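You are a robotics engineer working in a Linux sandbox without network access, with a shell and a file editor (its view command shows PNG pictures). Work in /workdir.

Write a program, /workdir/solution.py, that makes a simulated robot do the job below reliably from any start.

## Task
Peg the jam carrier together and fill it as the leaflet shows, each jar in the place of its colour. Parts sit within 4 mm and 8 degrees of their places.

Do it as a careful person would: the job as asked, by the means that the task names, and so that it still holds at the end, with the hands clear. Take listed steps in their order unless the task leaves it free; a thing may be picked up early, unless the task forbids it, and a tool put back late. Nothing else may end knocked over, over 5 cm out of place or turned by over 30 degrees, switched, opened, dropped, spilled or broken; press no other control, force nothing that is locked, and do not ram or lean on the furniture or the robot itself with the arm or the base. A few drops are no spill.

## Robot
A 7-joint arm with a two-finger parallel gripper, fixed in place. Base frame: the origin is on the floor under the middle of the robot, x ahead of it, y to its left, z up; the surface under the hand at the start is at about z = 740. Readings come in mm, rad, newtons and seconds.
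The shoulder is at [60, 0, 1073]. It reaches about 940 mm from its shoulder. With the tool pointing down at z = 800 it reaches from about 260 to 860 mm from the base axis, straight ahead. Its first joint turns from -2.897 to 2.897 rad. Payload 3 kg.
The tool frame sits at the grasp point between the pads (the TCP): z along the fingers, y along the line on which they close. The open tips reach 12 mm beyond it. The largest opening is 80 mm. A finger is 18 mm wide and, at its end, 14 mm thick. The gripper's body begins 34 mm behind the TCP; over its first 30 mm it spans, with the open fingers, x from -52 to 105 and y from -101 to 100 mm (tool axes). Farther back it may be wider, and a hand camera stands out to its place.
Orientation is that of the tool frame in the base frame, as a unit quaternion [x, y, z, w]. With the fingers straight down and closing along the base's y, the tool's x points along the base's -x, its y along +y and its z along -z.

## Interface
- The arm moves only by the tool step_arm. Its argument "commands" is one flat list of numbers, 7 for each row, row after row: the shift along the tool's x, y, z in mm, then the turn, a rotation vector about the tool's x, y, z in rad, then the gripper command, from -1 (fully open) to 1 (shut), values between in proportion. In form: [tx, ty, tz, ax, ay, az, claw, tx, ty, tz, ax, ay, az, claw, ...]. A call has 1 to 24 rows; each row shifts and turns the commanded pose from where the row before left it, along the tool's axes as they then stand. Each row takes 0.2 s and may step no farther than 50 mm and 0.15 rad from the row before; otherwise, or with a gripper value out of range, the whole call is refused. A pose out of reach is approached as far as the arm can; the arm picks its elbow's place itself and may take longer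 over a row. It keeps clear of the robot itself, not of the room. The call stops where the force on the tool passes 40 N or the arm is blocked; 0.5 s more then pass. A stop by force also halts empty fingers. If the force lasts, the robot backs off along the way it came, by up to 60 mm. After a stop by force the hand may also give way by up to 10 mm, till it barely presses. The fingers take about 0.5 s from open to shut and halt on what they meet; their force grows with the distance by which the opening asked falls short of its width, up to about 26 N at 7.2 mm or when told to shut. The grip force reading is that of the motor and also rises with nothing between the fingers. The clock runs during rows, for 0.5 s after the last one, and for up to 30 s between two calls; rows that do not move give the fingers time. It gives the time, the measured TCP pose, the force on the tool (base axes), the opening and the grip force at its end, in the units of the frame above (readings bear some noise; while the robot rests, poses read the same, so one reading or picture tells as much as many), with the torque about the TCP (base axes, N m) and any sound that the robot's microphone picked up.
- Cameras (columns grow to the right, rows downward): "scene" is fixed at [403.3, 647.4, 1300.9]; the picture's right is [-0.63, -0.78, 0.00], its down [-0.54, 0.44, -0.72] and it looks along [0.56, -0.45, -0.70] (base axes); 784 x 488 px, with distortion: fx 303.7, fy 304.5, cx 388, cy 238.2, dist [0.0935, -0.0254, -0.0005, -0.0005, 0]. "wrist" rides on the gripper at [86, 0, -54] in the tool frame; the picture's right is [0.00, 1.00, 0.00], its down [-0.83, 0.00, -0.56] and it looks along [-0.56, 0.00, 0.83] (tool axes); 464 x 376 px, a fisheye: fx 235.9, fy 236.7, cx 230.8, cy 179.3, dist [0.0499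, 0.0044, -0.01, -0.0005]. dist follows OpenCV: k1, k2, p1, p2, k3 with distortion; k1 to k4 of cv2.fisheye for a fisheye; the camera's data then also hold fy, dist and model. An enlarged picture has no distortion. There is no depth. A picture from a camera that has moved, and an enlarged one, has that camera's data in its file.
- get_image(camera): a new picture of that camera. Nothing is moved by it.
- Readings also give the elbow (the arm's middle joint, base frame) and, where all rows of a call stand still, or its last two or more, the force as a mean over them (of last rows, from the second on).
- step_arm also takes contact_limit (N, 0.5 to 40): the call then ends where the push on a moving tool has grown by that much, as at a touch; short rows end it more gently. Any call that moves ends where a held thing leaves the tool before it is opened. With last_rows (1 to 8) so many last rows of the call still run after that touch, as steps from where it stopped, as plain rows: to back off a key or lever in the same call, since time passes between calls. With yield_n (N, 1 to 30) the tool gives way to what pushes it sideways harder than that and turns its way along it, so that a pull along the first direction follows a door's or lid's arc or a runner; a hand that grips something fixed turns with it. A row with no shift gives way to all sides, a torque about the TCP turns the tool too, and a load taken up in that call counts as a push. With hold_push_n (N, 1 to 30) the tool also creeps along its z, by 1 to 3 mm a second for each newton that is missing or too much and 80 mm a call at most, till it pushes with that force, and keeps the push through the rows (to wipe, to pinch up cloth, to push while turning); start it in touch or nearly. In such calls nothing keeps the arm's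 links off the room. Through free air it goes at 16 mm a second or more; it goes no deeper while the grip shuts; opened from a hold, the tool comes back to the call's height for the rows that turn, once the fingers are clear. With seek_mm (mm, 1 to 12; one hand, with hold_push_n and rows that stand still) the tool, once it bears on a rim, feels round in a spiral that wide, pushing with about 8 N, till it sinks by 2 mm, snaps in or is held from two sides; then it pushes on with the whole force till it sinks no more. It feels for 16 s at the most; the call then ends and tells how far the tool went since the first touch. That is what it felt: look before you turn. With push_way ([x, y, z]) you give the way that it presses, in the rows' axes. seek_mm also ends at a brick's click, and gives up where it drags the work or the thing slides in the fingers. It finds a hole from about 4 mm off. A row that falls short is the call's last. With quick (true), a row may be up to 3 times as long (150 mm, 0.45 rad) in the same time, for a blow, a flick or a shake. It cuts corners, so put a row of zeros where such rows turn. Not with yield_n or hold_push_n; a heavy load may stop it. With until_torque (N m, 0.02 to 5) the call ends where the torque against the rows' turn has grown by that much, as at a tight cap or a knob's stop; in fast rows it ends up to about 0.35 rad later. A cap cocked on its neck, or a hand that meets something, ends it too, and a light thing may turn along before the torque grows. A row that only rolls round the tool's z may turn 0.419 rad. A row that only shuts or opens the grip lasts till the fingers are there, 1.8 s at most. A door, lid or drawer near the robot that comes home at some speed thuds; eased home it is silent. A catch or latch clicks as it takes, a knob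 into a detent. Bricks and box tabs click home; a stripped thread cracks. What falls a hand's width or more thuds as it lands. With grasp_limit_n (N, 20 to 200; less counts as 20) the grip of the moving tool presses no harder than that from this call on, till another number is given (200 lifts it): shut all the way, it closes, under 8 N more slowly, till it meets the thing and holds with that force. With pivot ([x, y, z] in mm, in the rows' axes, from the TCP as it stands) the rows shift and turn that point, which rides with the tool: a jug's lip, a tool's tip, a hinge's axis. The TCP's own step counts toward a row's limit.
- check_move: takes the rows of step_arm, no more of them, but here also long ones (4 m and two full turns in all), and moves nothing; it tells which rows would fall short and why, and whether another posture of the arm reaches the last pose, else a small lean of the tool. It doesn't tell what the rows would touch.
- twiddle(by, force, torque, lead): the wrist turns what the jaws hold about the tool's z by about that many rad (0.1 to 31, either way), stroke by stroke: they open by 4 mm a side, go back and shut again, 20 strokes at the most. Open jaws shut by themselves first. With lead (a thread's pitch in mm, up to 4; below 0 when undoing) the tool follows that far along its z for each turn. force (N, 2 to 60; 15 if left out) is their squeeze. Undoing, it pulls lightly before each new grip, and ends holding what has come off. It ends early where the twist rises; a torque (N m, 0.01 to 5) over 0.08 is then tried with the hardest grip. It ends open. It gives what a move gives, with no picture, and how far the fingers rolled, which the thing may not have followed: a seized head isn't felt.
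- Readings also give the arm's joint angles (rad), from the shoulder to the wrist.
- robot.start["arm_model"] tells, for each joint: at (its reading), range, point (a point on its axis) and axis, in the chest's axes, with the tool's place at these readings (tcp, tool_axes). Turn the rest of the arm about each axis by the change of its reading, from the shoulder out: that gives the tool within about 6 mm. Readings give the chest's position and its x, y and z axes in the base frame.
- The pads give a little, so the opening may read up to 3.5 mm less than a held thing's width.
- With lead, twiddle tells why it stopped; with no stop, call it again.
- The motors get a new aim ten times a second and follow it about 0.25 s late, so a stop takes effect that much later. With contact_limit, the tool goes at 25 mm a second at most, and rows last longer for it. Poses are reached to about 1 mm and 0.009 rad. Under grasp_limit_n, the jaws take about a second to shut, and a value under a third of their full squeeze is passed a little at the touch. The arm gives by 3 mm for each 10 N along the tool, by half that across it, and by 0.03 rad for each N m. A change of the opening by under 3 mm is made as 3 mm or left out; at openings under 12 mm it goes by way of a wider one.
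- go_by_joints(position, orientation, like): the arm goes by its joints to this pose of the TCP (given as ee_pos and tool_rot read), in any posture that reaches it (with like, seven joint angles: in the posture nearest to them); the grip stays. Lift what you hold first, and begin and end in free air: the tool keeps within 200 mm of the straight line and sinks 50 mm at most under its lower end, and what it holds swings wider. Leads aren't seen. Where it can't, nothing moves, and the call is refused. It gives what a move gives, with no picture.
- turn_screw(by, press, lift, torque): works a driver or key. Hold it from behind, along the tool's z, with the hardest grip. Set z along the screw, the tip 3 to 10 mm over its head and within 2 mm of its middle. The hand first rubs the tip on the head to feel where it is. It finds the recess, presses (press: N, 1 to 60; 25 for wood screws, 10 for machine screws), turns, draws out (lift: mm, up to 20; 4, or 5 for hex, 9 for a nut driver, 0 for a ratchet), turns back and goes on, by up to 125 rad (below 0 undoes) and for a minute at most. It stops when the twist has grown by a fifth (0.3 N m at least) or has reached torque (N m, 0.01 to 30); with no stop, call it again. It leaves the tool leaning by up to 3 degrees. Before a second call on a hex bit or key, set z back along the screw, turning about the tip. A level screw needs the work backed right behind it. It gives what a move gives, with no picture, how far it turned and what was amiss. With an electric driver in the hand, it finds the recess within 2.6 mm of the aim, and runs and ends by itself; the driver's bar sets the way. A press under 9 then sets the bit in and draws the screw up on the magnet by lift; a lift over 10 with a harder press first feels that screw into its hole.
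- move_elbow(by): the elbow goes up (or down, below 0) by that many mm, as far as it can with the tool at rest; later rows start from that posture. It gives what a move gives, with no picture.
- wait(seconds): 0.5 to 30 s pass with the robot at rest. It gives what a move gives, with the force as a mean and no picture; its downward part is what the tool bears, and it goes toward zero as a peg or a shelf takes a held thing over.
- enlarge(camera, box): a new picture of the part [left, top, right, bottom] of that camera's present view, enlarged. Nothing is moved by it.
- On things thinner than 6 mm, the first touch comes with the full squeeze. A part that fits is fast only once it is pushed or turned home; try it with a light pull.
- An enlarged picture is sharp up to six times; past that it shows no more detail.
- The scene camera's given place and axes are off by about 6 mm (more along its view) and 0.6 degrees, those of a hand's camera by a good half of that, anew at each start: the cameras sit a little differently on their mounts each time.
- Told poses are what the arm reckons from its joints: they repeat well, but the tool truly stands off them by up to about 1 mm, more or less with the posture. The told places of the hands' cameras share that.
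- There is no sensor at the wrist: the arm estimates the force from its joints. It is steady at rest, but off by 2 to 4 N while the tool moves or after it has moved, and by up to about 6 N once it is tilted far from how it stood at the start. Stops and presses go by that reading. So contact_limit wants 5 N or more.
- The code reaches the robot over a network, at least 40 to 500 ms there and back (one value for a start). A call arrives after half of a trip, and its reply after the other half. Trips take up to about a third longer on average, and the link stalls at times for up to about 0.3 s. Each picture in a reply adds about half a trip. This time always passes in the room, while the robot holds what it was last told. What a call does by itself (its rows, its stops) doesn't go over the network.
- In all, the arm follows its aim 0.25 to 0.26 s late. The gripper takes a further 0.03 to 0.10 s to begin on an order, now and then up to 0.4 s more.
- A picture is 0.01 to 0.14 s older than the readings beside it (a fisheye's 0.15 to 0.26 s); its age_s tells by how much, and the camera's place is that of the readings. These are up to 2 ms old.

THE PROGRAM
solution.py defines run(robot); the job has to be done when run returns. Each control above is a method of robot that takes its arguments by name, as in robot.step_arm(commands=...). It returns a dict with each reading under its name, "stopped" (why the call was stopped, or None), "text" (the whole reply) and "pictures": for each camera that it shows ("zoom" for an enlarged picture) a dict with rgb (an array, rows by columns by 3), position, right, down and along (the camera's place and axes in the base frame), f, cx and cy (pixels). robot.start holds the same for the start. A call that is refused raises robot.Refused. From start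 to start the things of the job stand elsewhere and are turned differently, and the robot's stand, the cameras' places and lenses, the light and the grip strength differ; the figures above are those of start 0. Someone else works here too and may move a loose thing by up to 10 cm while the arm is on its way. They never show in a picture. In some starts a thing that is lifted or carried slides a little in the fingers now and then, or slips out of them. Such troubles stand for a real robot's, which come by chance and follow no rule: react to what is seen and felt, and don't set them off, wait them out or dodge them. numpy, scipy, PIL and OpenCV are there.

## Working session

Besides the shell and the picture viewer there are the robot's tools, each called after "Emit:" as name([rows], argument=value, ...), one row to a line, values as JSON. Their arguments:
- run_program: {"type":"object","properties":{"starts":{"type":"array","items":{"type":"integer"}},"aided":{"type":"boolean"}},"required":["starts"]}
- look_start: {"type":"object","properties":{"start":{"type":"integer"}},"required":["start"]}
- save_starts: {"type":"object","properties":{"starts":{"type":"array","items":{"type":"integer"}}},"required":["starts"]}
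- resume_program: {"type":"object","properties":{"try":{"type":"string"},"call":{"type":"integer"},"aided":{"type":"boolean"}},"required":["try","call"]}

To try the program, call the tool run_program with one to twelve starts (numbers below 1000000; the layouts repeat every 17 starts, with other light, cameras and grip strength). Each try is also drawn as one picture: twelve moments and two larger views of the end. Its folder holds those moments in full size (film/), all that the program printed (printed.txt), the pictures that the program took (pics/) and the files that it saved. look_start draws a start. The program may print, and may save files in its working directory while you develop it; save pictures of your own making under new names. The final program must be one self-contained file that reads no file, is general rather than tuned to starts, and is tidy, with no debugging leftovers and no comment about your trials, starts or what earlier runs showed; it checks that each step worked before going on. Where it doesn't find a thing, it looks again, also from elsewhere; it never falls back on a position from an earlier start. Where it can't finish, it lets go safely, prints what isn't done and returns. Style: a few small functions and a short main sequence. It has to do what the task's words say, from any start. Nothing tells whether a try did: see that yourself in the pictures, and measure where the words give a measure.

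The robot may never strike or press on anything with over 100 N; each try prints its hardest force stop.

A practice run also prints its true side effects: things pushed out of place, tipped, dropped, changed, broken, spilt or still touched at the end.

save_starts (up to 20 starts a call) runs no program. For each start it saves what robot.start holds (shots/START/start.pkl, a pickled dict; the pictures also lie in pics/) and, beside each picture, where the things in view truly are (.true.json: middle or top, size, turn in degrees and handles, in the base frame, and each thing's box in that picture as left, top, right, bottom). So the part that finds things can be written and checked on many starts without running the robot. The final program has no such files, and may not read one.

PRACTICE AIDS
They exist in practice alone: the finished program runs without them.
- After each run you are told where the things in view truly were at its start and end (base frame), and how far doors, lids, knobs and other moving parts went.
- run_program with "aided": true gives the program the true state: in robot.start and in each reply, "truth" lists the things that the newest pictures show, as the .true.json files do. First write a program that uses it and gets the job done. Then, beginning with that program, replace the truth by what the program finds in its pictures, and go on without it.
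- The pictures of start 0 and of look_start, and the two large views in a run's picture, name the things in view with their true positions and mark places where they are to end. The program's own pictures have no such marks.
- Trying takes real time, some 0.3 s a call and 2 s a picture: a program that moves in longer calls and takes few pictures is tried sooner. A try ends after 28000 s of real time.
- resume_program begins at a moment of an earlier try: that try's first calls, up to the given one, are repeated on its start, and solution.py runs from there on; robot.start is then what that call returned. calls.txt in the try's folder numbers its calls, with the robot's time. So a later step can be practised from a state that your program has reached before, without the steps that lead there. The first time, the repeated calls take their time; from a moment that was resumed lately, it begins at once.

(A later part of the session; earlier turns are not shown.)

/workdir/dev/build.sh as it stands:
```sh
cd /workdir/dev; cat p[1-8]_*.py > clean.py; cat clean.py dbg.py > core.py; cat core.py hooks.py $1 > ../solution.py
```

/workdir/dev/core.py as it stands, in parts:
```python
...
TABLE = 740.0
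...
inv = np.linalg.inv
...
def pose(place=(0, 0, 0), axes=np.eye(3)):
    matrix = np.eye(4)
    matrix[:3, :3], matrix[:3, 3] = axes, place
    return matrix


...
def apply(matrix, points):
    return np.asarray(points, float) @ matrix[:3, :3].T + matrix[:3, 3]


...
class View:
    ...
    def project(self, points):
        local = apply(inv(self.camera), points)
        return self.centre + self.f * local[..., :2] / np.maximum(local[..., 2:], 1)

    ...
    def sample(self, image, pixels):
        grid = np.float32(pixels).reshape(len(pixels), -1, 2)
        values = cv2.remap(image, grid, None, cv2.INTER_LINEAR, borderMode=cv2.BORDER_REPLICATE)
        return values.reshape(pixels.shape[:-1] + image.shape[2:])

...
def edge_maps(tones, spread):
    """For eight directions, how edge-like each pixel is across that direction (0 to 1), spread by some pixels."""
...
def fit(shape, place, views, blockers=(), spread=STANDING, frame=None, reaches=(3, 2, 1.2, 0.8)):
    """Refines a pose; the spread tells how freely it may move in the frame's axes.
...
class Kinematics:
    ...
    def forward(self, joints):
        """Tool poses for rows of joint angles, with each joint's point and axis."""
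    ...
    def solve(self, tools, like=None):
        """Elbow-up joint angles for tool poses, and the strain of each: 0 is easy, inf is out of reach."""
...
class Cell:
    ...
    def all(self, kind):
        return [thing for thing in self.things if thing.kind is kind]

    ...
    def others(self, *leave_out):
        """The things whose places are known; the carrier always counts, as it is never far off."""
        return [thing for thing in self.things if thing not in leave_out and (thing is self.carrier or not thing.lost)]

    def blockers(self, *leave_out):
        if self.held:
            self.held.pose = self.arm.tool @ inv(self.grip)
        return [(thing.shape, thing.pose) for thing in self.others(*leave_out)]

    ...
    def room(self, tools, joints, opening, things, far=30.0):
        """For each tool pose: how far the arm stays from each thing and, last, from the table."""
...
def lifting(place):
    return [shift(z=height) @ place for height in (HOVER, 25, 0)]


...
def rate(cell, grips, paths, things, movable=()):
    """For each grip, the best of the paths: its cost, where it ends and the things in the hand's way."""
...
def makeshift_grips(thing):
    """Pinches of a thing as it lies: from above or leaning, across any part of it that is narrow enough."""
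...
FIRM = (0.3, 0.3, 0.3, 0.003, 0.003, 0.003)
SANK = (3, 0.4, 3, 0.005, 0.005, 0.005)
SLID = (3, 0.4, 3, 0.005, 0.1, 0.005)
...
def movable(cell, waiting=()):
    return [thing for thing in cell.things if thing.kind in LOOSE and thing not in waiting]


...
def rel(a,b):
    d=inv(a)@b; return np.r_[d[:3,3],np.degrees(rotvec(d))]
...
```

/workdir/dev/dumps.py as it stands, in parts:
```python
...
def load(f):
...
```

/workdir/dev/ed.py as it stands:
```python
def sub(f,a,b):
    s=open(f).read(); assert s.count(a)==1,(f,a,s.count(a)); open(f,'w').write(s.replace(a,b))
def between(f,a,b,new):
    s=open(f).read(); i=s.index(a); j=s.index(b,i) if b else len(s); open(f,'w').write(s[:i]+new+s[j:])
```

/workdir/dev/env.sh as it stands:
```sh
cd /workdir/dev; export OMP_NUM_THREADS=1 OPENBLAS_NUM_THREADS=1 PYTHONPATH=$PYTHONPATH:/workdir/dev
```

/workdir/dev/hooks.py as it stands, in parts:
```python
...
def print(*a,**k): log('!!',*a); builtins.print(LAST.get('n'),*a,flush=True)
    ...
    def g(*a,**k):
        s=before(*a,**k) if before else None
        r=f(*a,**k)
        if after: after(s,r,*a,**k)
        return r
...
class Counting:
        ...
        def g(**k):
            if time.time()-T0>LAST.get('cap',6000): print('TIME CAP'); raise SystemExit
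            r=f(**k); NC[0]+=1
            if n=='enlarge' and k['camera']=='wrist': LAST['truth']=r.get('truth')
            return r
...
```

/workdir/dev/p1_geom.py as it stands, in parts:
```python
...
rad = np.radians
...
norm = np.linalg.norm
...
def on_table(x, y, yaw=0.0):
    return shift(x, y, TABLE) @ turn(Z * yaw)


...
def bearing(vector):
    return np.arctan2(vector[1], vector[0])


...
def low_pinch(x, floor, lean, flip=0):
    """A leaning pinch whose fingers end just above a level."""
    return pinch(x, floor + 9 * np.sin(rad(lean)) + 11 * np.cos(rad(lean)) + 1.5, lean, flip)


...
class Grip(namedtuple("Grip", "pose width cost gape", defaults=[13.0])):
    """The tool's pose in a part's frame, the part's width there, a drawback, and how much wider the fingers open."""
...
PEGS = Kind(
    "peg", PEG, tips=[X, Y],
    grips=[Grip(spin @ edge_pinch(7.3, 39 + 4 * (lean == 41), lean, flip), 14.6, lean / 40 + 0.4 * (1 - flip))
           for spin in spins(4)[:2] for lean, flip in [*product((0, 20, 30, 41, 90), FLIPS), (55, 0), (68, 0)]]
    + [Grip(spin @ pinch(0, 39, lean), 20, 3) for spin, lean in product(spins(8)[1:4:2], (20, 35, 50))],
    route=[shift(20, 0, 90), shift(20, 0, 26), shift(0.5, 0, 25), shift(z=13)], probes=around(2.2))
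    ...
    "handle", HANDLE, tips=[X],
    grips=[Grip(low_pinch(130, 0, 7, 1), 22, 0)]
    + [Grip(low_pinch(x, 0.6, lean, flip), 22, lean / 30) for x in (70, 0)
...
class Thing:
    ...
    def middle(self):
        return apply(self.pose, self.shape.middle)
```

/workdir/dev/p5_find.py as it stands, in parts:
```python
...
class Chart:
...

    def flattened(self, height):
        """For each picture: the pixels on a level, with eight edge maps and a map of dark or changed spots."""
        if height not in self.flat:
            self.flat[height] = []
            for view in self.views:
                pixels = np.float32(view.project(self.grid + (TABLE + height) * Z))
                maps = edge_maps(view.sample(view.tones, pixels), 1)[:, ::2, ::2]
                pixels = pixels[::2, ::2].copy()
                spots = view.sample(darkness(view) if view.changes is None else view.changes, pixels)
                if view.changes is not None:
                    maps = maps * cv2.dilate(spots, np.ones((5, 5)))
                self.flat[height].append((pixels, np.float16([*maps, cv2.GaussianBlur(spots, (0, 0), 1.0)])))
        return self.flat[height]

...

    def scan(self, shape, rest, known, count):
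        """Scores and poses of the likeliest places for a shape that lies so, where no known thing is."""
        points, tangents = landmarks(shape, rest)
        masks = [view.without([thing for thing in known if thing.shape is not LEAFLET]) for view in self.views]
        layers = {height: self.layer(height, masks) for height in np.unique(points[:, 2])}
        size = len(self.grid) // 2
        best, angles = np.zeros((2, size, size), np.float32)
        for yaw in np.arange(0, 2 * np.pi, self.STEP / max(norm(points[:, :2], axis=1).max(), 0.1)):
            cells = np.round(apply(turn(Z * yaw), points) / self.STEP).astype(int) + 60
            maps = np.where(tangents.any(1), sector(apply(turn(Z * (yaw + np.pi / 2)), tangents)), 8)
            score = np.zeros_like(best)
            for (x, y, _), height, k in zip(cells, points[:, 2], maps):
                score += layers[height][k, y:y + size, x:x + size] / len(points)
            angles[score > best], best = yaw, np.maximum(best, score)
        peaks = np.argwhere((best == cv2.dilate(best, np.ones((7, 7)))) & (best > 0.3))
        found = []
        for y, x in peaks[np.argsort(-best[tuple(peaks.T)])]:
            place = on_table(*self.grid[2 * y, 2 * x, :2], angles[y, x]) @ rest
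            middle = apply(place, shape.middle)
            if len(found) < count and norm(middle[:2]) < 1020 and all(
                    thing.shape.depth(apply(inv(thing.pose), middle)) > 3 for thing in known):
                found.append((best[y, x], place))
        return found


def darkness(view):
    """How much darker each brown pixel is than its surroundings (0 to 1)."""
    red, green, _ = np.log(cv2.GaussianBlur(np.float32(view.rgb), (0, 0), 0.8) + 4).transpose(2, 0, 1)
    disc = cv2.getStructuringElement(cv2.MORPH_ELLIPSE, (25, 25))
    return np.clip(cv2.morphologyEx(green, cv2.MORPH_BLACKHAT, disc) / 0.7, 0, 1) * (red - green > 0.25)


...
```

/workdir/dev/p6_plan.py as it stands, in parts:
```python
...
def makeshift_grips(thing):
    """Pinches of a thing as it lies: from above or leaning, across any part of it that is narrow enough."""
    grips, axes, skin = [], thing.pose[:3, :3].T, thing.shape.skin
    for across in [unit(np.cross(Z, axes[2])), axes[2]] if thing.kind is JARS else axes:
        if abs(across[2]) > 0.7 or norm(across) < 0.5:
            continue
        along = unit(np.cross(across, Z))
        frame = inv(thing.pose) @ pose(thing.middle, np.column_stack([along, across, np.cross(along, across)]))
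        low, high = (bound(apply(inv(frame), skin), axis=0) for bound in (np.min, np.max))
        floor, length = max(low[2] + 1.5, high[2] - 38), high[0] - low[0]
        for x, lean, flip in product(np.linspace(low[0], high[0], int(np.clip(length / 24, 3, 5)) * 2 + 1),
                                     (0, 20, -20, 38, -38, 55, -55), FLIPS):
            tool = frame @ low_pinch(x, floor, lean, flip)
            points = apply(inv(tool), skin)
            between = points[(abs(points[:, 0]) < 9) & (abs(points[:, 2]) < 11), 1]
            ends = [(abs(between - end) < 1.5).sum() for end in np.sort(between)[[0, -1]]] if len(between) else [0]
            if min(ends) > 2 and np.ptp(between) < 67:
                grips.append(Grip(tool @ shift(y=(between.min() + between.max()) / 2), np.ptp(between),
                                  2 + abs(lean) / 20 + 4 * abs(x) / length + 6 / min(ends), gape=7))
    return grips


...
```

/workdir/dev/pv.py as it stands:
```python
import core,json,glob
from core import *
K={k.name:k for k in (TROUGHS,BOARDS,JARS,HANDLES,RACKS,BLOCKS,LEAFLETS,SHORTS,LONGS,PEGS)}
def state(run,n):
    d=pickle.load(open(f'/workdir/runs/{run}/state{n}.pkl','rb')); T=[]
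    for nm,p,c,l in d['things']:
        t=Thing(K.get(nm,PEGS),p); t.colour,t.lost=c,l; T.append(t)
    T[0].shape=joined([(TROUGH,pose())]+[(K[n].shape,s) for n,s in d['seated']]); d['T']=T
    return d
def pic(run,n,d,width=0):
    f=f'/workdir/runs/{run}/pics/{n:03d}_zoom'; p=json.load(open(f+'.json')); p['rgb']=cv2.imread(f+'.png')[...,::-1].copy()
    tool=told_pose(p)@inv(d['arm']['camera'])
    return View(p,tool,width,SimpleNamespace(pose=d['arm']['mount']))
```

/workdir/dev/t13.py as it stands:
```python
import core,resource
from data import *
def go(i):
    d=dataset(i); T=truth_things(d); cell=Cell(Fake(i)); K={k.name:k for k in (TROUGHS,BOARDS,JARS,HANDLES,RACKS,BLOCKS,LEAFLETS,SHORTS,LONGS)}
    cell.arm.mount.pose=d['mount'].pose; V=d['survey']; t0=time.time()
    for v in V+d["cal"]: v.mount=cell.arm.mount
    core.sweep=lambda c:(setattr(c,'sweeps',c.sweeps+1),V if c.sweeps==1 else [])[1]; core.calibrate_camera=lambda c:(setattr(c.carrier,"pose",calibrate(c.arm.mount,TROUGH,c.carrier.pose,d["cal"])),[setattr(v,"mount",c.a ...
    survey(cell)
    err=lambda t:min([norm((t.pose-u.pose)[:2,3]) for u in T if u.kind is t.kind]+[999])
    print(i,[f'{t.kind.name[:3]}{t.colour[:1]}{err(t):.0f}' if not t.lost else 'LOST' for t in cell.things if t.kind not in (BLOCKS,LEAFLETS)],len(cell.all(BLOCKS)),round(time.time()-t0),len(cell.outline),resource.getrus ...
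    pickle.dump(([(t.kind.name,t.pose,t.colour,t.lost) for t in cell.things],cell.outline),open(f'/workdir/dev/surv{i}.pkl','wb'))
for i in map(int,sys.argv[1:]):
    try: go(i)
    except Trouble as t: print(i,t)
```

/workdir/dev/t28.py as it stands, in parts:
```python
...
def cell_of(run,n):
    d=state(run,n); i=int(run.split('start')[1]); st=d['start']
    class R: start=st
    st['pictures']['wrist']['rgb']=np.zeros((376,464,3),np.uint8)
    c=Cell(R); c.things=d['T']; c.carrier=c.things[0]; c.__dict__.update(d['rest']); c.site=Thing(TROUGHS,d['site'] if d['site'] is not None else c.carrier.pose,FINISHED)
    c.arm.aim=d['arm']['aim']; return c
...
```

View /tmp/a.jpg

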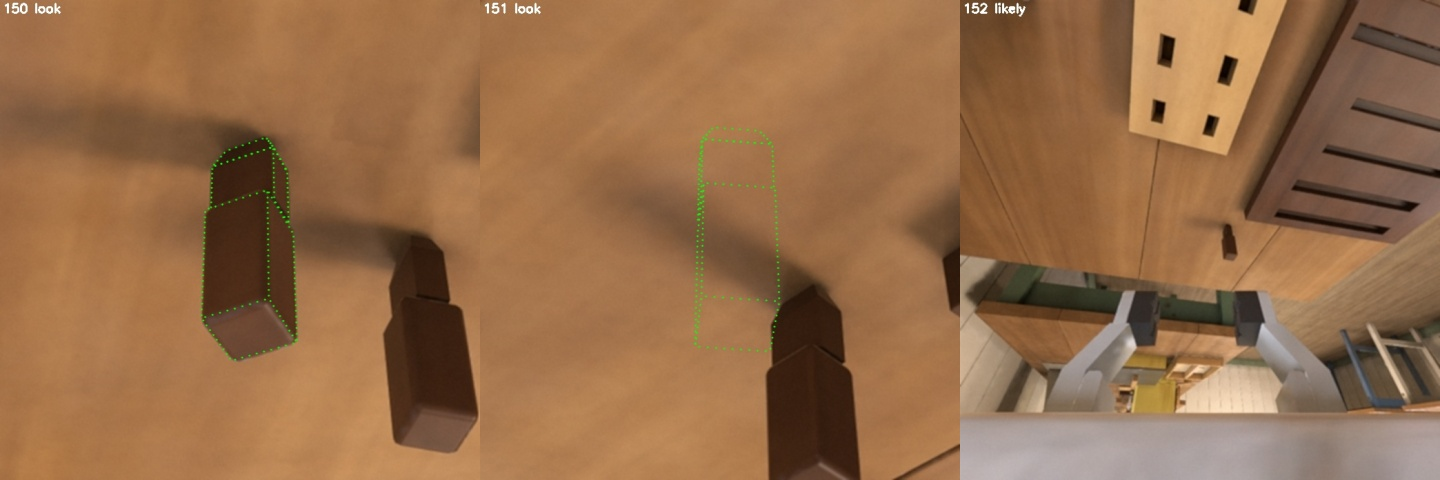

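```bash
cd /workdir/dev; ls ../runs/029_start44/pics | grep -v json | awk -F_ '{print $1}' | tr '\n' ' ' | fold -w 2000 | tail -c 900; echo; ls ../runs/029_start44/film; ls ../runs/029_start44 | grep -v -E "^(dbg|v[0-9]|state|chg)"; grep -c . ../runs/029_start44/calls.txt; grep -n "stop:" ../runs/029_start44/log.txt | grep -v "as much as" | cut -c1-220
```

```text
151 154 158 161 166 172 174 175 180 190 194 197 200 204 209 216 219 220 224 234 242 244 245 250 259 264 267 270 273 278 284 286 287 291 301 305 308 311 314 320 324 326 327 331 341 345 348 351 354 357 360 364 369 373 375 376 380 390 394 397 400 403 409 413 415 416 420 430 434 437 440 443 447 450 453 457 461 464 467 472 476 478 479 484 494 498 501 506 511 513 514 518 529 533 536 539 544 549 551 552 557 566 570 573 576 581 587 589 590 594 604 608 612 617 622 624 625 629 638 643 646 651 656 658 659 663 674 678 681 686 690 692 693 698 709 713 716 719 722 725 728 733 737 739 740 744 752 757 758 761 764 767 770 773 776 780 783 786 789 792 795 798 801 805 808 811 814 818 821 824 827 832 833 836 839 842 845 848 851 855 859 862 867 870 873 876 879 882 885 888 891 894 897 901 904 907 911 914 917 920 923 926 931 932 935 938 942 945 948 951 954 957 960 964 967 970 974 977 980 983 986 990 993 996 999 
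00_0s.png
01_59s.png
02_139s.png
03_197s.png
04_276s.png
05_398s.png
06_606s.png
07_830s.png
08_1026s.png
09_1201s.png
10_1478s.png
11_1686s.png
calls.txt
film
film.png
log.txt
pics
printed.txt
solution.py
1053
286:  stop: stopped in row 7: the force on the tool passed its limit at 40 N (the readings are from af [0.4 1.2 -0.2] call 650
```

```bash
cd /workdir/dev; . ./env.sh; python3 - <<'E'
import cv2,numpy as np,json
P='../runs/029_start44/pics/'
ims=[cv2.resize(cv2.imread(P+n+'_zoom.png'),(480,480)) for n in ('692','693','698')]
cv2.imwrite('/tmp/a.jpg',np.hstack(ims))
print(json.load(open(P+'698_zoom.json')))
E
sed -n 278,292p ../runs/029_start44/log.txt | cut -c1-230
```

```text
{'position': [491.9, 115.7, 857.2], 'right': [-0.5677, -0.8232, -0.0016], 'down': [-0.62, 0.4263, 0.6588], 'along': [-0.5416, 0.3749, -0.7524], 'f': 429.1, 'cx': 236.4, 'cy': 108.2, 'age_s': 0.214}
   hand [0.2 0.4 -0.3 -0.0 -0.1 -0.0] 0.88 car [-0.2 -0.0 -0.1] 0.81 at [0.6 -0.8 0.1 -0.1 -0.1 0.1] F [-0.4 0.8 -0.2] #136
       TRUE car [-0.0 -0.8 -0.1] t0 end[-107.7 0.8 81.0] y0 t0 sho[35.0 -0.0 42.0] y0 t0 end[109.4 0.3 81.0] y0 t0 sho[-35.0 0.0 42.0] y0 t0 lon[0.0 0.0 42.0] y0 t0 peg[123.0 45.7 29.0] y0 t0 peg[-122.6 -44.3 29.0] y0 t0 peg[123.1
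    car [0.2 -0.2 -0.0] 0.81 at  F [1.5 -0.5 -0.4] #137
       TRUE car [-0.3 -0.7 -0.0] t0 end[-107.7 0.7 81.0] y0 t0 sho[35.0 0.0 42.0] y0 t0 end[109.4 0.4 81.0] y0 t0 sho[-35.0 -0.0 42.0] y0 t0 lon[0.0 0.0 42.0] y0 t0 peg[123.0 45.8 29.0] y0 t0 peg[-122.6 -44.4 29.0] y0 t0 peg[123.1
  seated [0.6 -0.5 0.1] 0.80 #138
== STEP 16 handle call 637 real 1693 clock 999
  look handle  [-0.7 0.1 -0.0 -0.0 -0.0 0.1] 0.82 #139
PICK handle  grip 0 cost 0.7 at [309.2 242.1] call 641
  stop: stopped in row 7: the force on the tool passed its limit at 40 N (the readings are from af [0.4 1.2 -0.2] call 650
  hover 0.79 [-0.1 -0.4 0.0] #140 
  width 21.4
   hand [-0.1 -0.7 -0.1 0.0 0.0 0.2] 0.94 car [0.7 0.5 -0.0] 0.78 at [271.0 1.0 44.8 0.3 -0.0 -0.2] F [0.2 0.5 -0.2] #141
       TRUE car [-1.0 -1.2 0.0] t0 end[-107.7 0.6 81.0] y0 t0 end[109.4 0.5 81.0] y0 t0
   hand [-0.1 -0.6 -0.2 0.0 -0.0 0.2] 0.95 car [0.8 -0.6 0.3] 0.79 at [264.7 -0.7 0.0 -0.2 0.1 0.0] F [2.6 -0.2 0.4] #142
       TRUE car [-1.7 -0.6 -0.2] t0 end[-107.7 1.1 81.0] y0 t0 end[109.4 -0.1 81.0] y0 t0
```

View /tmp/a.jpg

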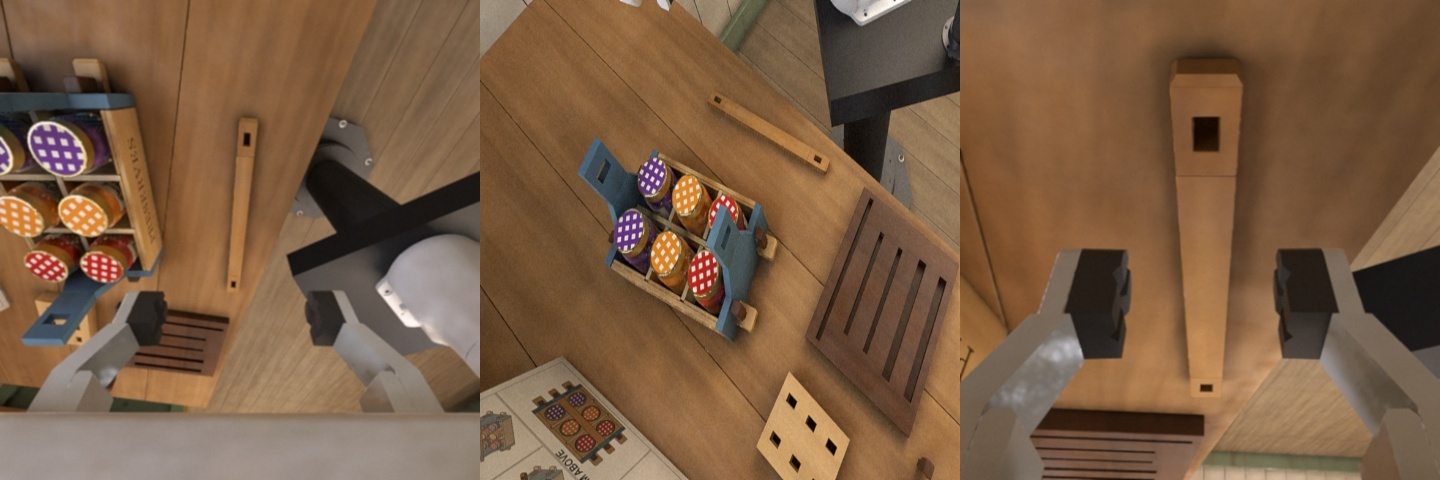

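```bash
cd /workdir/dev; . ./env.sh; python3 - <<'E'
import cv2,numpy as np,json
P='../runs/029_start44/pics/'
ims=[cv2.resize(cv2.imread(P+n+'_zoom.png'),(480,480)) for n in ('739','744','757')]
cv2.imwrite('/tmp/a.jpg',np.hstack(ims))
print(json.load(open(P+'744_zoom.json')))
E
```

```text
{'position': [161.0, 813.9, 892.7], 'right': [0.9935, -0.1137, 0.0021], 'down': [-0.0951, -0.8212, 0.5625], 'along': [-0.0623, -0.5591, -0.8268], 'f': 1050.6, 'cx': 237.9, 'cy': 188.5, 'age_s': 0.208}
```

View /tmp/a.jpg

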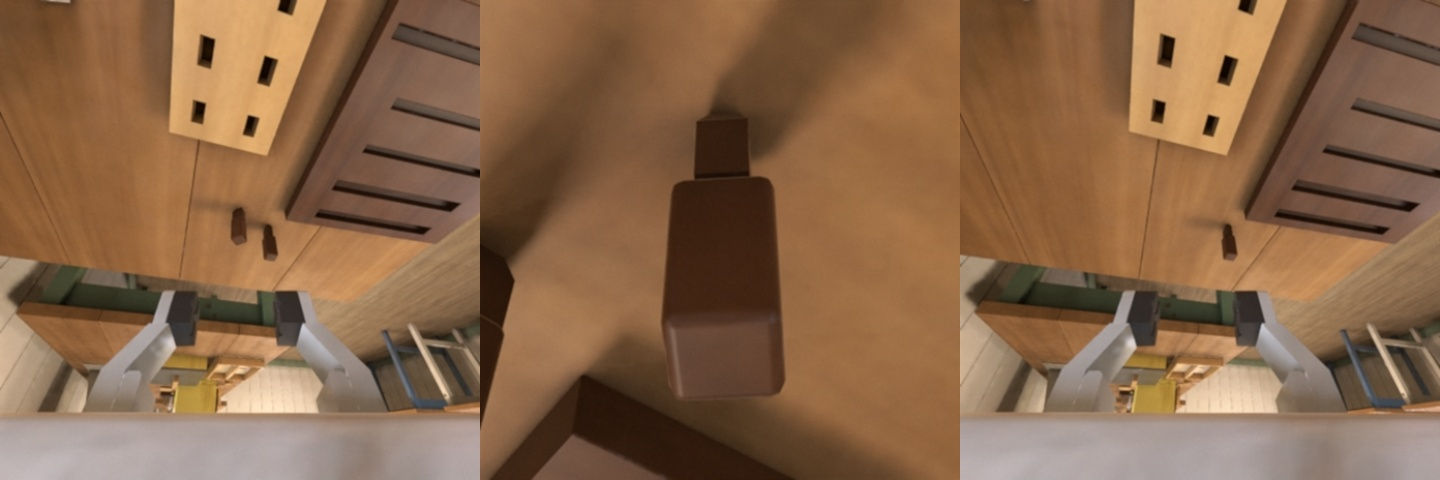

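```bash
cd /workdir/dev; . ./env.sh; mkdir -p old/v029; cp p[1-8]_*.py old/v029/; cat > /tmp/e.py <<'E'
from ed import *
between('p5_find.py','    def flattened(self, height):','    def scan(self, shape','''    def flattened(self, view, height):
        """A picture laid onto a level, as eight edge maps and a map of dark or changed spots (0 to 255)."""
        if (view, height) not in self.flat:
            pixels = np.float32(view.project(self.grid + (TABLE + height) * Z))
            maps = edge_maps(view.sample(view.tones, pixels), 1)[:, ::2, ::2]
            spots = view.sample(darkness(view) if view.changes is None else view.changes, pixels[::2, ::2].copy())
            if view.changes is not None:
                maps = maps * cv2.dilate(spots, np.ones((5, 5)))
            self.flat[view, height] = np.uint8(255 * np.array([*maps, cv2.GaussianBlur(spots, (0, 0), 1.0)]))
        return self.flat[view, height]

    def layer(self, height, masks):
        """The mean of the pictures' maps on a level, each counting where its mask is set."""
        total, count = 25.0, 0.4
        for view, mask in zip(self.views, masks):
            free = np.float32(view.sample(mask, view.project(self.grid[::2, ::2] + (TABLE + height) * Z)))
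            total, count = total + self.flattened(view, height) * free, count + free
        return np.pad(np.uint8(total / count + 0.5), ((0, 0), (60, 60), (60, 60)))

''')
E
cat ed.py; python3 /tmp/e.py; sed -n 1,60p p5_find.py | grep -n "def \|score\|best"; cat t28.py
```

```text
def sub(f,a,b):
    s=open(f).read(); assert s.count(a)==1,(f,a,s.count(a)); open(f,'w').write(s.replace(a,b))
def between(f,a,b,new):
    s=open(f).read(); i=s.index(a); j=s.index(b,i) if b else len(s); open(f,'w').write(s[:i]+new+s[j:])
9:    def __init__(self, views, centre, radius):
14:    def flattened(self, view, height):
25:    def layer(self, height, masks):
33:    def scan(self, shape, rest, known, count):
39:        best, angles = np.zeros((2, size, size), np.float32)
43:            score = np.zeros_like(best)
45:                score += layers[height][k, y:y + size, x:x + size] / len(points)
46:            angles[score > best], best = yaw, np.maximum(best, score)
47:        peaks = np.argwhere((best == cv2.dilate(best, np.ones((7, 7)))) & (best > 0.3))
49:        for y, x in peaks[np.argsort(-best[tuple(peaks.T)])]:
54:                found.append((best[y, x], place))
58:def darkness(view):
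import core
from pv import *
from t27 import topview
def cell_of(run,n):
    d=state(run,n); i=int(run.split('start')[1]); st=d['start']
    class R: start=st
    st['pictures']['wrist']['rgb']=np.zeros((376,464,3),np.uint8)
    c=Cell(R); c.things=d['T']; c.carrier=c.things[0]; c.__dict__.update(d['rest']); c.site=Thing(TROUGHS,d['site'] if d['site'] is not None else c.carrier.pose,FINISHED)
    c.arm.aim=d['arm']['aim']; return c
def P(v): return shift(*v[:3])@turn(rad(np.array(v[3:])))
if __name__=='__main__':
    c=cell_of('024_start6',16); h=c.all(HANDLES)[0]; topview(c,f='/tmp/a6.png')
    kind=HANDLES; seats=STEPS[15][2]; things=c.others(h)
    puts=rate(c,kind.grips,[entering(kind,c.carrier.pose@s) for s in seats],things,movable(c,()))
    plan=cheapest(kind.grips,rate_taking(c,h,movable(c)),puts)
    a=c.arm; here=shift(z=60)@plan.start@plan.grip.pose; goal=plan.end@kind.route[0]@plan.grip.pose
    j0=a.kinematics.solve([here])[0][0]; j1=a.kinematics.solve([goal])[0][0]
    np.set_printoptions(precision=2); print(j0,j1,here[:3,3],goal[:3,3],a.kinematics.limits)
    levels = min(here[2, 3], goal[2, 3]) + np.arange(0, 400, 20)
    starts, ends = ([shift(z=max(0, level - tool[2, 3])) @ tool for level in levels] for tool in (here, goal))
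    (firsts, s0), (lasts, strain) = a.kinematics.solve(starts, j0), a.kinematics.solve(ends, j1)
    for l,f,la,s,s_ in zip(levels,firsts,lasts,strain,s0):
        J=np.linspace(f,la,30); tools=a.kinematics.forward(J)[0]; pl=tools@inv(plan.grip.pose)
        g=gaps(HANDLE,pl,things).min(0); r=c.room(tools,J,22,things).min(0)
        print(int(l),'%.1f %.1f'%(s_,s),g,r)
    print([t.kind.name for t in things])
```

```bash
cd /workdir/dev; . ./env.sh; cat > /tmp/e.py <<'E'
from ed import *
sub('p5_find.py','''            score = np.zeros_like(best)
            for (x, y, _), height, k in zip(cells, points[:, 2], maps):
                score += layers[height][k, y:y + size, x:x + size] / len(points)
''','''            total = np.zeros((size, size), np.uint16)
            for (x, y, _), height, k in zip(cells, points[:, 2], maps):
                total += layers[height][k, y:y + size, x:x + size]
            score = total * np.float32(1 / 255 / len(points))
''')
sub('p1_geom.py','Grip(low_pinch(130, 0, 7, 1), 22, 0)','Grip(low_pinch(130, 0.6, 7, 1), 22, 0)')
E
python3 /tmp/e.py; sh build.sh; (python3 t13.py 0 3 > /tmp/t13a.txt 2>&1 &); cat > t43.py <<'E'
from t28 import *
import dumps,resource
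c=cell_of('029_start38',6); d=pickle.load(open('../runs/029_start38/chg_052.pkl','rb'))
peg=min(c.all(PEGS),key=lambda t:norm(t.middle[:2]-(351,631)))
for yaw in range(0,360,30):
  for tip in (1,2):
    rest=PEGS.rests[tip]; ax=rest[:3,2]
    peg.pose=on_table(453.5,740,rad(yaw)-bearing(ax))@rest
    grips=makeshift_grips(peg); takes=rate(c,grips,[lifting(peg.pose)],c.others(peg),movable(c))
    print(yaw,tip,len(grips),sum(t.cost<np.inf for t in takes),end=' | ')
print(c.arm.kinematics.limits, c.arm.kinematics.points, c.arm.kinematics.tool)
E
python3 t43.py; python3 m.py 029_start38 52 53 54; cat /tmp/t13a.txt
```

```text
0 1 190 0 | 0 2 192 0 | 30 1 190 6 | 30 2 192 6 | 60 1 190 0 | 60 2 192 0 | 90 1 190 0 | 90 2 192 0 | 120 1 190 0 | 120 2 192 0 | 150 1 190 0 | 150 2 192 0 | 180 1 190 3 | 180 2 192 3 | 210 1 190 17 | 210 2 192 17 | 240 1 190 12 | 240 2 192 12 | 270 1 190 1 | 270 2 192 1 | 300 1 190 27 | 300 2 192 27 | 330 1 190 13 | 330 2 192 13 | [[-2.2 -1.7 -2.9  0.1 -2.9 -0.6 -3.6]
 [ 2.2  1.7  2.9  3.   2.9  3.1  2.1]] [[  60.2    0.1 1073.1]
 [  60.2    0.1 1073.1]
 [  42.   -84.3 1377.1]
 [  54.1   -5.9 1399.6]
 [ 111.5  339.6 1221.8]
 [ 111.5  339.6 1221.8]
 [ 126.3  426.3 1114.8]] [[  -1.     0.     0.   126.1]
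 [   0.     1.     0.   426. ]
 [   0.     0.    -1.  1014.7]
 [   0.     0.     0.     1. ]]
```

```bash
cd /workdir/dev; . ./env.sh; cat /tmp/t13a.txt | cut -c1-20,170-; cat > t43.py <<'E'
from t28 import *
c=cell_of('029_start38',6)
peg=min(c.all(PEGS),key=lambda t:norm(t.middle[:2]-(351,631)))
print([(t.kind.name[:4],t.middle[:2].round().tolist()) for t in c.others() if norm(t.middle[:2]-(453,740))<330])
for yaw in range(0,360,30):
    rest=PEGS.rests[1]; ax=rest[:3,2]
    peg.pose=on_table(453.5,740,rad(yaw)-bearing(ax))@rest
    grips=makeshift_grips(peg); takes=rate(c,grips,[lifting(peg.pose)],c.others(peg),movable(c)); free=rate(c,grips,[lifting(peg.pose)],[],[])
    st=c.arm.kinematics.solve([peg.pose@g.pose for g in grips])[1]
    print(yaw,'reach',(st<np.inf).sum(),'table',sum(t.cost<np.inf for t in free),'all',sum(t.cost<np.inf for t in takes))
E
python3 t43.py
```

```text
[('peg ', [431.0, 572.0]), ('peg', [352.0, 630.0]), ('peg', [356.0, 722.0])]
0 reach 26 table 7 all 0
30 reach 58 table 6 all 6
60 reach 38 table 0 all 0
90 reach 19 table 0 all 0
120 reach 56 table 0 all 0
150 reach 42 table 0 all 0
180 reach 33 table 3 all 3
210 reach 56 table 17 all 17
240 reach 37 table 18 all 12
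270 reach 24 table 6 all 1
300 reach 60 table 27 all 27
330 reach 38 table 20 all 13
```

View /tmp/a.jpg

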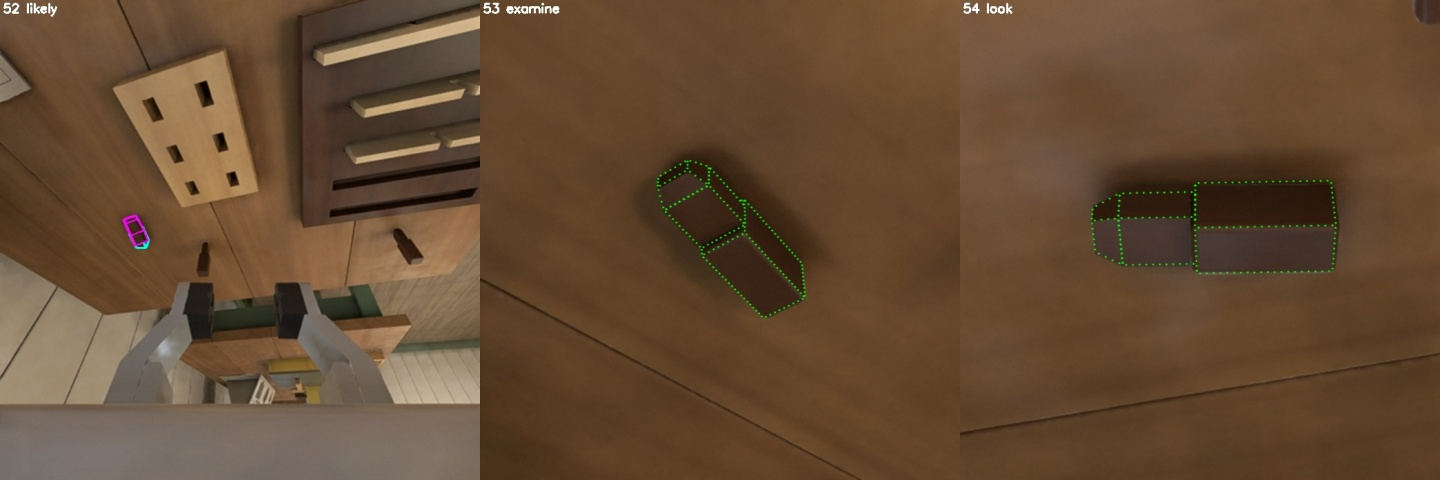

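```bash
cd /workdir/dev; . ./env.sh; cat /tmp/t13a.txt | cut -c1-20,170-; cat > t43.py <<'E'
from t28 import *
np.set_printoptions(precision=2,suppress=True)
c=cell_of('029_start38',6); kin=c.arm.kinematics
print(kin.limits.round(3))
for way in (62,92,107,122):
 for lean in (20,30,38,46,55):
  out=[]
  for flip in (0,1):
    tool=on_table(453.5,740,rad(way))@low_pinch(0,1.5,-lean,flip)
    J,s=kin.solve([tool]); reached=kin.forward(J)[0][0]
    out.append('flip%d s%.1f e%.0f room%.1f %s'%(flip,s[0],norm((reached-tool)[:3,3]),c.room(tool[None],J,21,[])[0,-1],J[0]))
  print(way,lean,*out)
E
python3 t43.py
```

```text
0 ['tro0', 'rac1', 'eg1'] 1 26 8 377
3 ['tro2', 'rac1', 'eg1'] 1 24 8 377
[[-2.25 -1.73 -2.86  0.1  -2.86 -0.58 -3.65]
 [ 2.25  1.73  2.86  3.04  2.86  3.12  2.08]]
62 20 flip0 s0.0 e0 room-3.2 [ 1.08  1.31 -0.    0.9  -0.    0.59  0.  ] flip1 s0.0 e0 room-3.2 [ 1.08  1.3   0.    0.91  0.    0.58 -3.14]
62 30 flip0 s0.0 e0 room-8.1 [ 1.08  1.26 -0.    1.09 -0.    0.27  0.  ] flip1 s0.0 e0 room-6.0 [ 1.08  1.25  0.    1.09  0.    0.27 -3.14]
62 38 flip0 s0.0 e0 room-26.6 [ 1.08  1.26 -0.    1.16 -0.    0.06  0.  ] flip1 s0.0 e0 room-8.1 [ 1.08  1.26  0.    1.16  0.    0.05 -3.14]
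62 46 flip0 s0.0 e0 room-44.4 [ 1.08  1.3  -0.    1.17  0.   -0.14 -0.  ] flip1 s0.0 e0 room-9.9 [ 1.08  1.3   0.    1.18 -0.   -0.14 -3.14]
62 55 flip0 s0.3 e0 room-63.4 [ 1.08  1.38 -0.    1.13  0.   -0.33 -0.  ] flip1 s0.3 e0 room-25.6 [ 1.08  1.38  0.    1.13 -0.   -0.33 -3.14]
92 20 flip0 s0.2 e0 room-3.2 [ 1.06  1.35  0.    0.79  0.27  0.72 -0.73] flip1 sinf e0 room-3.2 [ 1.04  1.35  0.04  0.79  0.22  0.71 -3.65]
92 30 flip0 s0.0 e0 room-8.1 [ 1.07  1.28  0.    0.98  0.57  0.49 -0.99] flip1 sinf e0 room-6.0 [ 1.    1.29  0.11  0.99  0.4   0.46 -3.65]
92 38 flip0 s0.1 e0 room-26.6 [ 1.08  1.27  0.01  1.02  0.9   0.4  -1.29] flip1 sinf e1 room-8.1 [ 0.97  1.28  0.19  1.04  0.62  0.33 -3.65]
92 46 flip0 s0.2 e0 room-44.4 [ 1.08  1.28  0.02  1.02  1.26  0.37 -1.63] flip1 sinf e2 room-9.9 [ 0.99  1.29  0.18  1.03  1.05  0.3  -3.65]
92 55 flip0 s0.3 e0 room-63.4 [ 1.05  1.29  0.04  1.01  1.63  0.41 -2.  ] flip1 sinf e2 room-16.0 [ 1.02  1.3   0.11  0.99  1.54  0.38 -3.65]
107 20 flip0 sinf e0 room-3.2 [ 1.04  1.48  0.    0.53  0.32  0.91 -1.  ] flip1 sinf e0 room-3.2 [ 1.04  1.49 -0.    0.53  0.33  0.91  2.08]
107 30 flip0 s0.1 e0 room-8.1 [ 1.04  1.34  0.    0.83  0.61  0.69 -1.25] flip1 s0.5 e0 room-6.0 [1.04 1.35 0.   0.83 0.61 0.69 1.89]
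107 38 flip0 s0.1 e0 room-26.6 [ 1.03  1.32  0.01  0.9   0.87  0.63 -1.48] flip1 s0.1 e0 room-8.1 [1.03 1.32 0.01 0.9  0.87 0.63 1.66]
107 46 flip0 s0.1 e0 room-44.4 [ 1.02  1.32  0.01  0.93  1.13  0.62 -1.71] flip1 s0.1 e0 room-9.9 [1.02 1.32 0.01 0.92 1.13 0.63 1.43]
107 55 flip0 s0.2 e0 room-63.4 [ 1.    1.33  0.03  0.93  1.38  0.67 -1.95] flip1 s0.2 e0 room-16.0 [1.   1.33 0.03 0.93 1.38 0.67 1.19]
122 20 flip0 sinf e12 room-3.2 [ 1.02  1.56  0.01  0.37  0.33  1.07 -1.25] flip1 sinf e16 room-3.2 [1.02 1.65 0.01 0.21 0.32 1.13 1.92]
122 30 flip0 sinf e3 room-8.1 [ 1.    1.53  0.01  0.46  0.56  0.98 -1.41] flip1 sinf e4 room-6.0 [1.   1.52 0.02 0.49 0.56 0.97 1.73]
122 38 flip0 sinf e0 room-26.6 [ 0.98  1.53  0.01  0.49  0.75  0.96 -1.54] flip1 sinf e0 room-8.1 [0.98 1.56 0.01 0.45 0.74 0.97 1.61]
122 46 flip0 s1.0 e0 room-44.4 [ 0.97  1.5   0.01  0.58  0.94  0.94 -1.7 ] flip1 sinf e0 room-9.9 [0.97 1.51 0.01 0.56 0.94 0.94 1.44]
122 55 flip0 sinf e0 room-63.4 [ 0.94  1.54  0.02  0.55  1.13  0.98 -1.84] flip1 sinf e0 room-16.0 [0.94 1.56 0.02 0.53 1.12 0.98 1.32]
```

```bash
cd /workdir/dev; . ./env.sh; cat > /tmp/e.py <<'E'
from ed import *
sub('p1_geom.py','floor + 9 * np.sin(rad(lean)) + 11','floor + 9 * abs(np.sin(rad(lean))) + 11')
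sub('p6_plan.py','(0, 20, -20, 38, -38, 55, -55)','(0, 20, -20, 34, -34, 46, -46, 60, -60)')
E
python3 /tmp/e.py; sh build.sh; cat t33.py; (timeout 900 python3 t33.py 1 > /tmp/t33.txt 2>&1 &); awk '/^== STEP 8/{p=1} /^== STEP 9/{p=0} p' ../runs/029_start43/log.txt | grep -A1 -E "#(100|101|102|104|106)$" | grep TRUE | sed -e 's/end\[[^]]*\] y[-0-9]* t[0-9]*//g' -e 's/peg\[[^]]*\] y[-0-9]* t[0-9]*//g'; grep -h "hand \[" ../runs/029_start*/log.txt | awk '{gsub(/\[|\]/,""); if ($6>1.5||$6<-1.5) print}' | wc -l; for s in 35 37 39 40 41 42 43 44 45 46; do awk -v s=$s '/^== STEP/{k=$3 " " $4} /hand \[/{l=$0; gsub(/\[|\]/,"",l); split(l,a," "); if ((a[6]>1.5||a[6]<-1.5||a[4]>2||a[4]<-2||a[2]>2.5||a[2]<-2.5) && k!=last){print s,k,a[2],a[4],a[6],a[8],$NF; last=k}}' ../runs/029_start$s/log.txt; done
```

```text
# coverage of peg recovery: random lying pegs near where pegs stand
from t28 import *
rng=np.random.default_rng(int(sys.argv[1])); out=[]
cases=(('024_start5',18),('024_start1',5),('024_start2',4),('024_start9',17),('024_start11',3),('024_start8',6),('024_start6',5),('024_start4',3),('026_start10',4),('026_start14',3),('026_start0',4),('026_start15',6))
for run,n in cases[int(sys.argv[1])%2::2]:
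    c=cell_of(run,n); cnt=0; print('\n',run,end=': ')
    while cnt<8:
        pg=rng.choice(c.all(PEGS)); old=pg.pose; things=c.others(pg)
        k=rng.integers(2); xy=old[:2,3]+rng.normal(0,45,2); ok=False
        for lev in (0,16,26):
            place=on_table(*xy,rng.uniform(0,6.28))@shift(z=lev)@PEGS.rests[2-k]
            g=gaps(PEG,place[None],things,60.)[0]
            if g.min()>-0.5 and (lev==0 or min(t.shape.depth(apply(inv(t.pose),[*xy,TABLE+lev-3])) for t in supports(c))<0): ok=True; break
        if not ok or c.overhang(PEG.corners,place[None])[0]>30: continue
        cnt+=1; pg.pose=place; t0=time.time(); mv=movable(c,(pg,))
        a=rate_taking(c,pg,mv); G=makeshift_grips(pg); b=rate(c,G,[lifting(place)],things,mv)
        r='U' if min(o.cost for o in a)<np.inf else 'M' if min(o.cost for o in b)<np.inf else '-'
        if r=='-': pickle.dump((run,n,c.things.index(pg),place),open('/tmp/pg%s_%d.pkl'%(sys.argv[1],len(out)),'wb'))
        if 0:
            for ang in (25,-25,50,-50):
                mid=pose(pg.middle); pg.pose=mid@turn(Z*rad(ang))@inv(mid)@place
                G=[g._replace(width=min(66,g.width+52*abs(np.sin(rad(ang))))) for g in makeshift_grips(pg) if g.width<20 and abs(g.pose[2,3]-26)<12]
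                if min(o.cost for o in rate(c,G,[lifting(pg.pose)],things,mv))<np.inf: r='S'; break
        out.append(r); print(r+('' if r in'UM' else '#%d(%s %d r%d l%d)'%(len(out)-1,things[g.argmin()].kind.name[:4],g.min(),norm(xy-(60,0)),lev)),end=' ',flush=True); pg.pose=old
print({k:out.count(k) for k in set(out)})
       TRUE car [0.4 -1.8 -0.0] t0  sho[36.1 -2.1 190.0] y0 t1  sho[-34.6 0.7 42.0] y0 t0    
       TRUE car [1.1 -2.7 0.1] t0  sho[35.4 0.0 80.0] y0 t1  sho[-34.6 0.7 42.0] y0 t0    
       TRUE car [0.6 -2.5 0.1] t0  sho[34.6 -0.7 81.0] y0 t3  sho[-34.6 0.7 42.0] y0 t0    
       TRUE car [1.3 -2.1 0.4] t0  sho[34.7 -0.5 45.0] y0 t3  sho[-34.6 -1.0 42.0] y0 t0    
       TRUE car [1.1 -2.4 0.2] t0  sho[35.4 0.1 45.0] y0 t3  sho[-33.9 -0.1 42.0] y0 t0    
80
39 7 short 1.5 2.6 2.7 0.84 #73
41 7 short 1.7 1.5 1.9 0.92 #68
43 3 peg 1.2 -0.4 1.9 0.91 #25
43 7 short 0.1 -1.3 2.4 0.96 #89
43 8 short 0.3 -0.6 -2.7 0.93 #101
44 9 long -0.1 -2.2 1.7 1.00 #87
44 11 jar 1.6 3.3 -0.0 0.76 #104
```

```bash
cd /workdir/dev; . ./env.sh; cat > t44.py <<'E'
from dumps import *
np.set_printoptions(precision=1,suppress=True)
for run,k in (('39',73),('41',68),('43',89),('43',101),('44',87)):
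    d=load(f'/workdir/runs/029_start{run}/v{k:03d}.pkl'); sh=d.held.shape; p0=d.view.tool@inv(d.grip); bl=d.blockers(d.held)
    t=min(d.truth,key=lambda t:norm(t['centre']-apply(p0,sh.middle))); out=[run,k,'true',(t['centre']-apply(p0,sh.middle))@d.view.tool[:3,:3],t['tilt']]
    for sp in (FIRM,(1,.3,.3,.003,.003,.003),(1,.3,1,.003,.003,.003),SANK,(3,.4,3,.005,.01,.005),SLID):
        p,s=fit(sh,p0,[d.view],bl,sp,d.view.tool); out+=['|%.2f'%s,rel(inv(d.view.tool)@p0@inv(d.view.tool)@d.view.tool,inv(d.view.tool)@p)[[1,2,3]]]
    print(*out)
E
python3 t44.py; cat /tmp/t33.txt
```

```text
39 73 true [0.7 0.1 0.3] 0 |0.54 [-0.  0. -0.] |0.55 [-0.1  0.  -0. ] |0.55 [-0.1  0.  -0. ] |0.85 [-1.4  0.5  0. ] |0.85 [-1.3  0.5  0. ] |0.73 [-1.1  0.4  0.1]
41 68 true [ 1.9 -0.3  0.3] 0 |0.61 [-0. -0. -0.] |0.80 [-0.4 -0.  -0. ] |0.79 [-0.4 -0.2  0. ] |0.93 [-1.2  0.2 -0. ] |0.93 [-1.3  0.2 -0. ] |0.77 [-0.8  1.3 -1.5]
43 89 true [ 0.4 -0.4 -2.5] 4 |0.69 [ 0.  0. -0.] |0.69 [ 0.1  0.  -0. ] |0.82 [ 0.   0.3 -0. ] |0.89 [ 0.2  1.7 -0. ] |0.93 [ 0.2  1.6 -0.1] |0.96 [-1.7  3.3 -2.3]
43 101 true [ 2.3 -0.4  2. ] 1 |0.63 [ 0. -0.  0.] |0.63 [ 0.1 -0.   0. ] |0.59 [-0.3 -0.7  0. ] |0.97 [-0.8 -1.5  0. ] |0.97 [-0.8 -1.5  0. ] |0.93 [ 1.2 -1.9  2.7]
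44 87 true [ 1.4 -0.9 -0.2] 1 |0.57 [-0. -0.  0.] |0.57 [-0. -0.  0.] |0.64 [-0. -0.  0.] |1.00 [ 0.   2.3 -0. ] |1.00 [ 0.   2.3 -0. ] |1.00 [-0.7  2.7 -1.6]

 024_start1: M U M -#3(leaf 0 r797 l0) M U M -#7(trou 4 r639 l0) 
 024_start9: U U 
```

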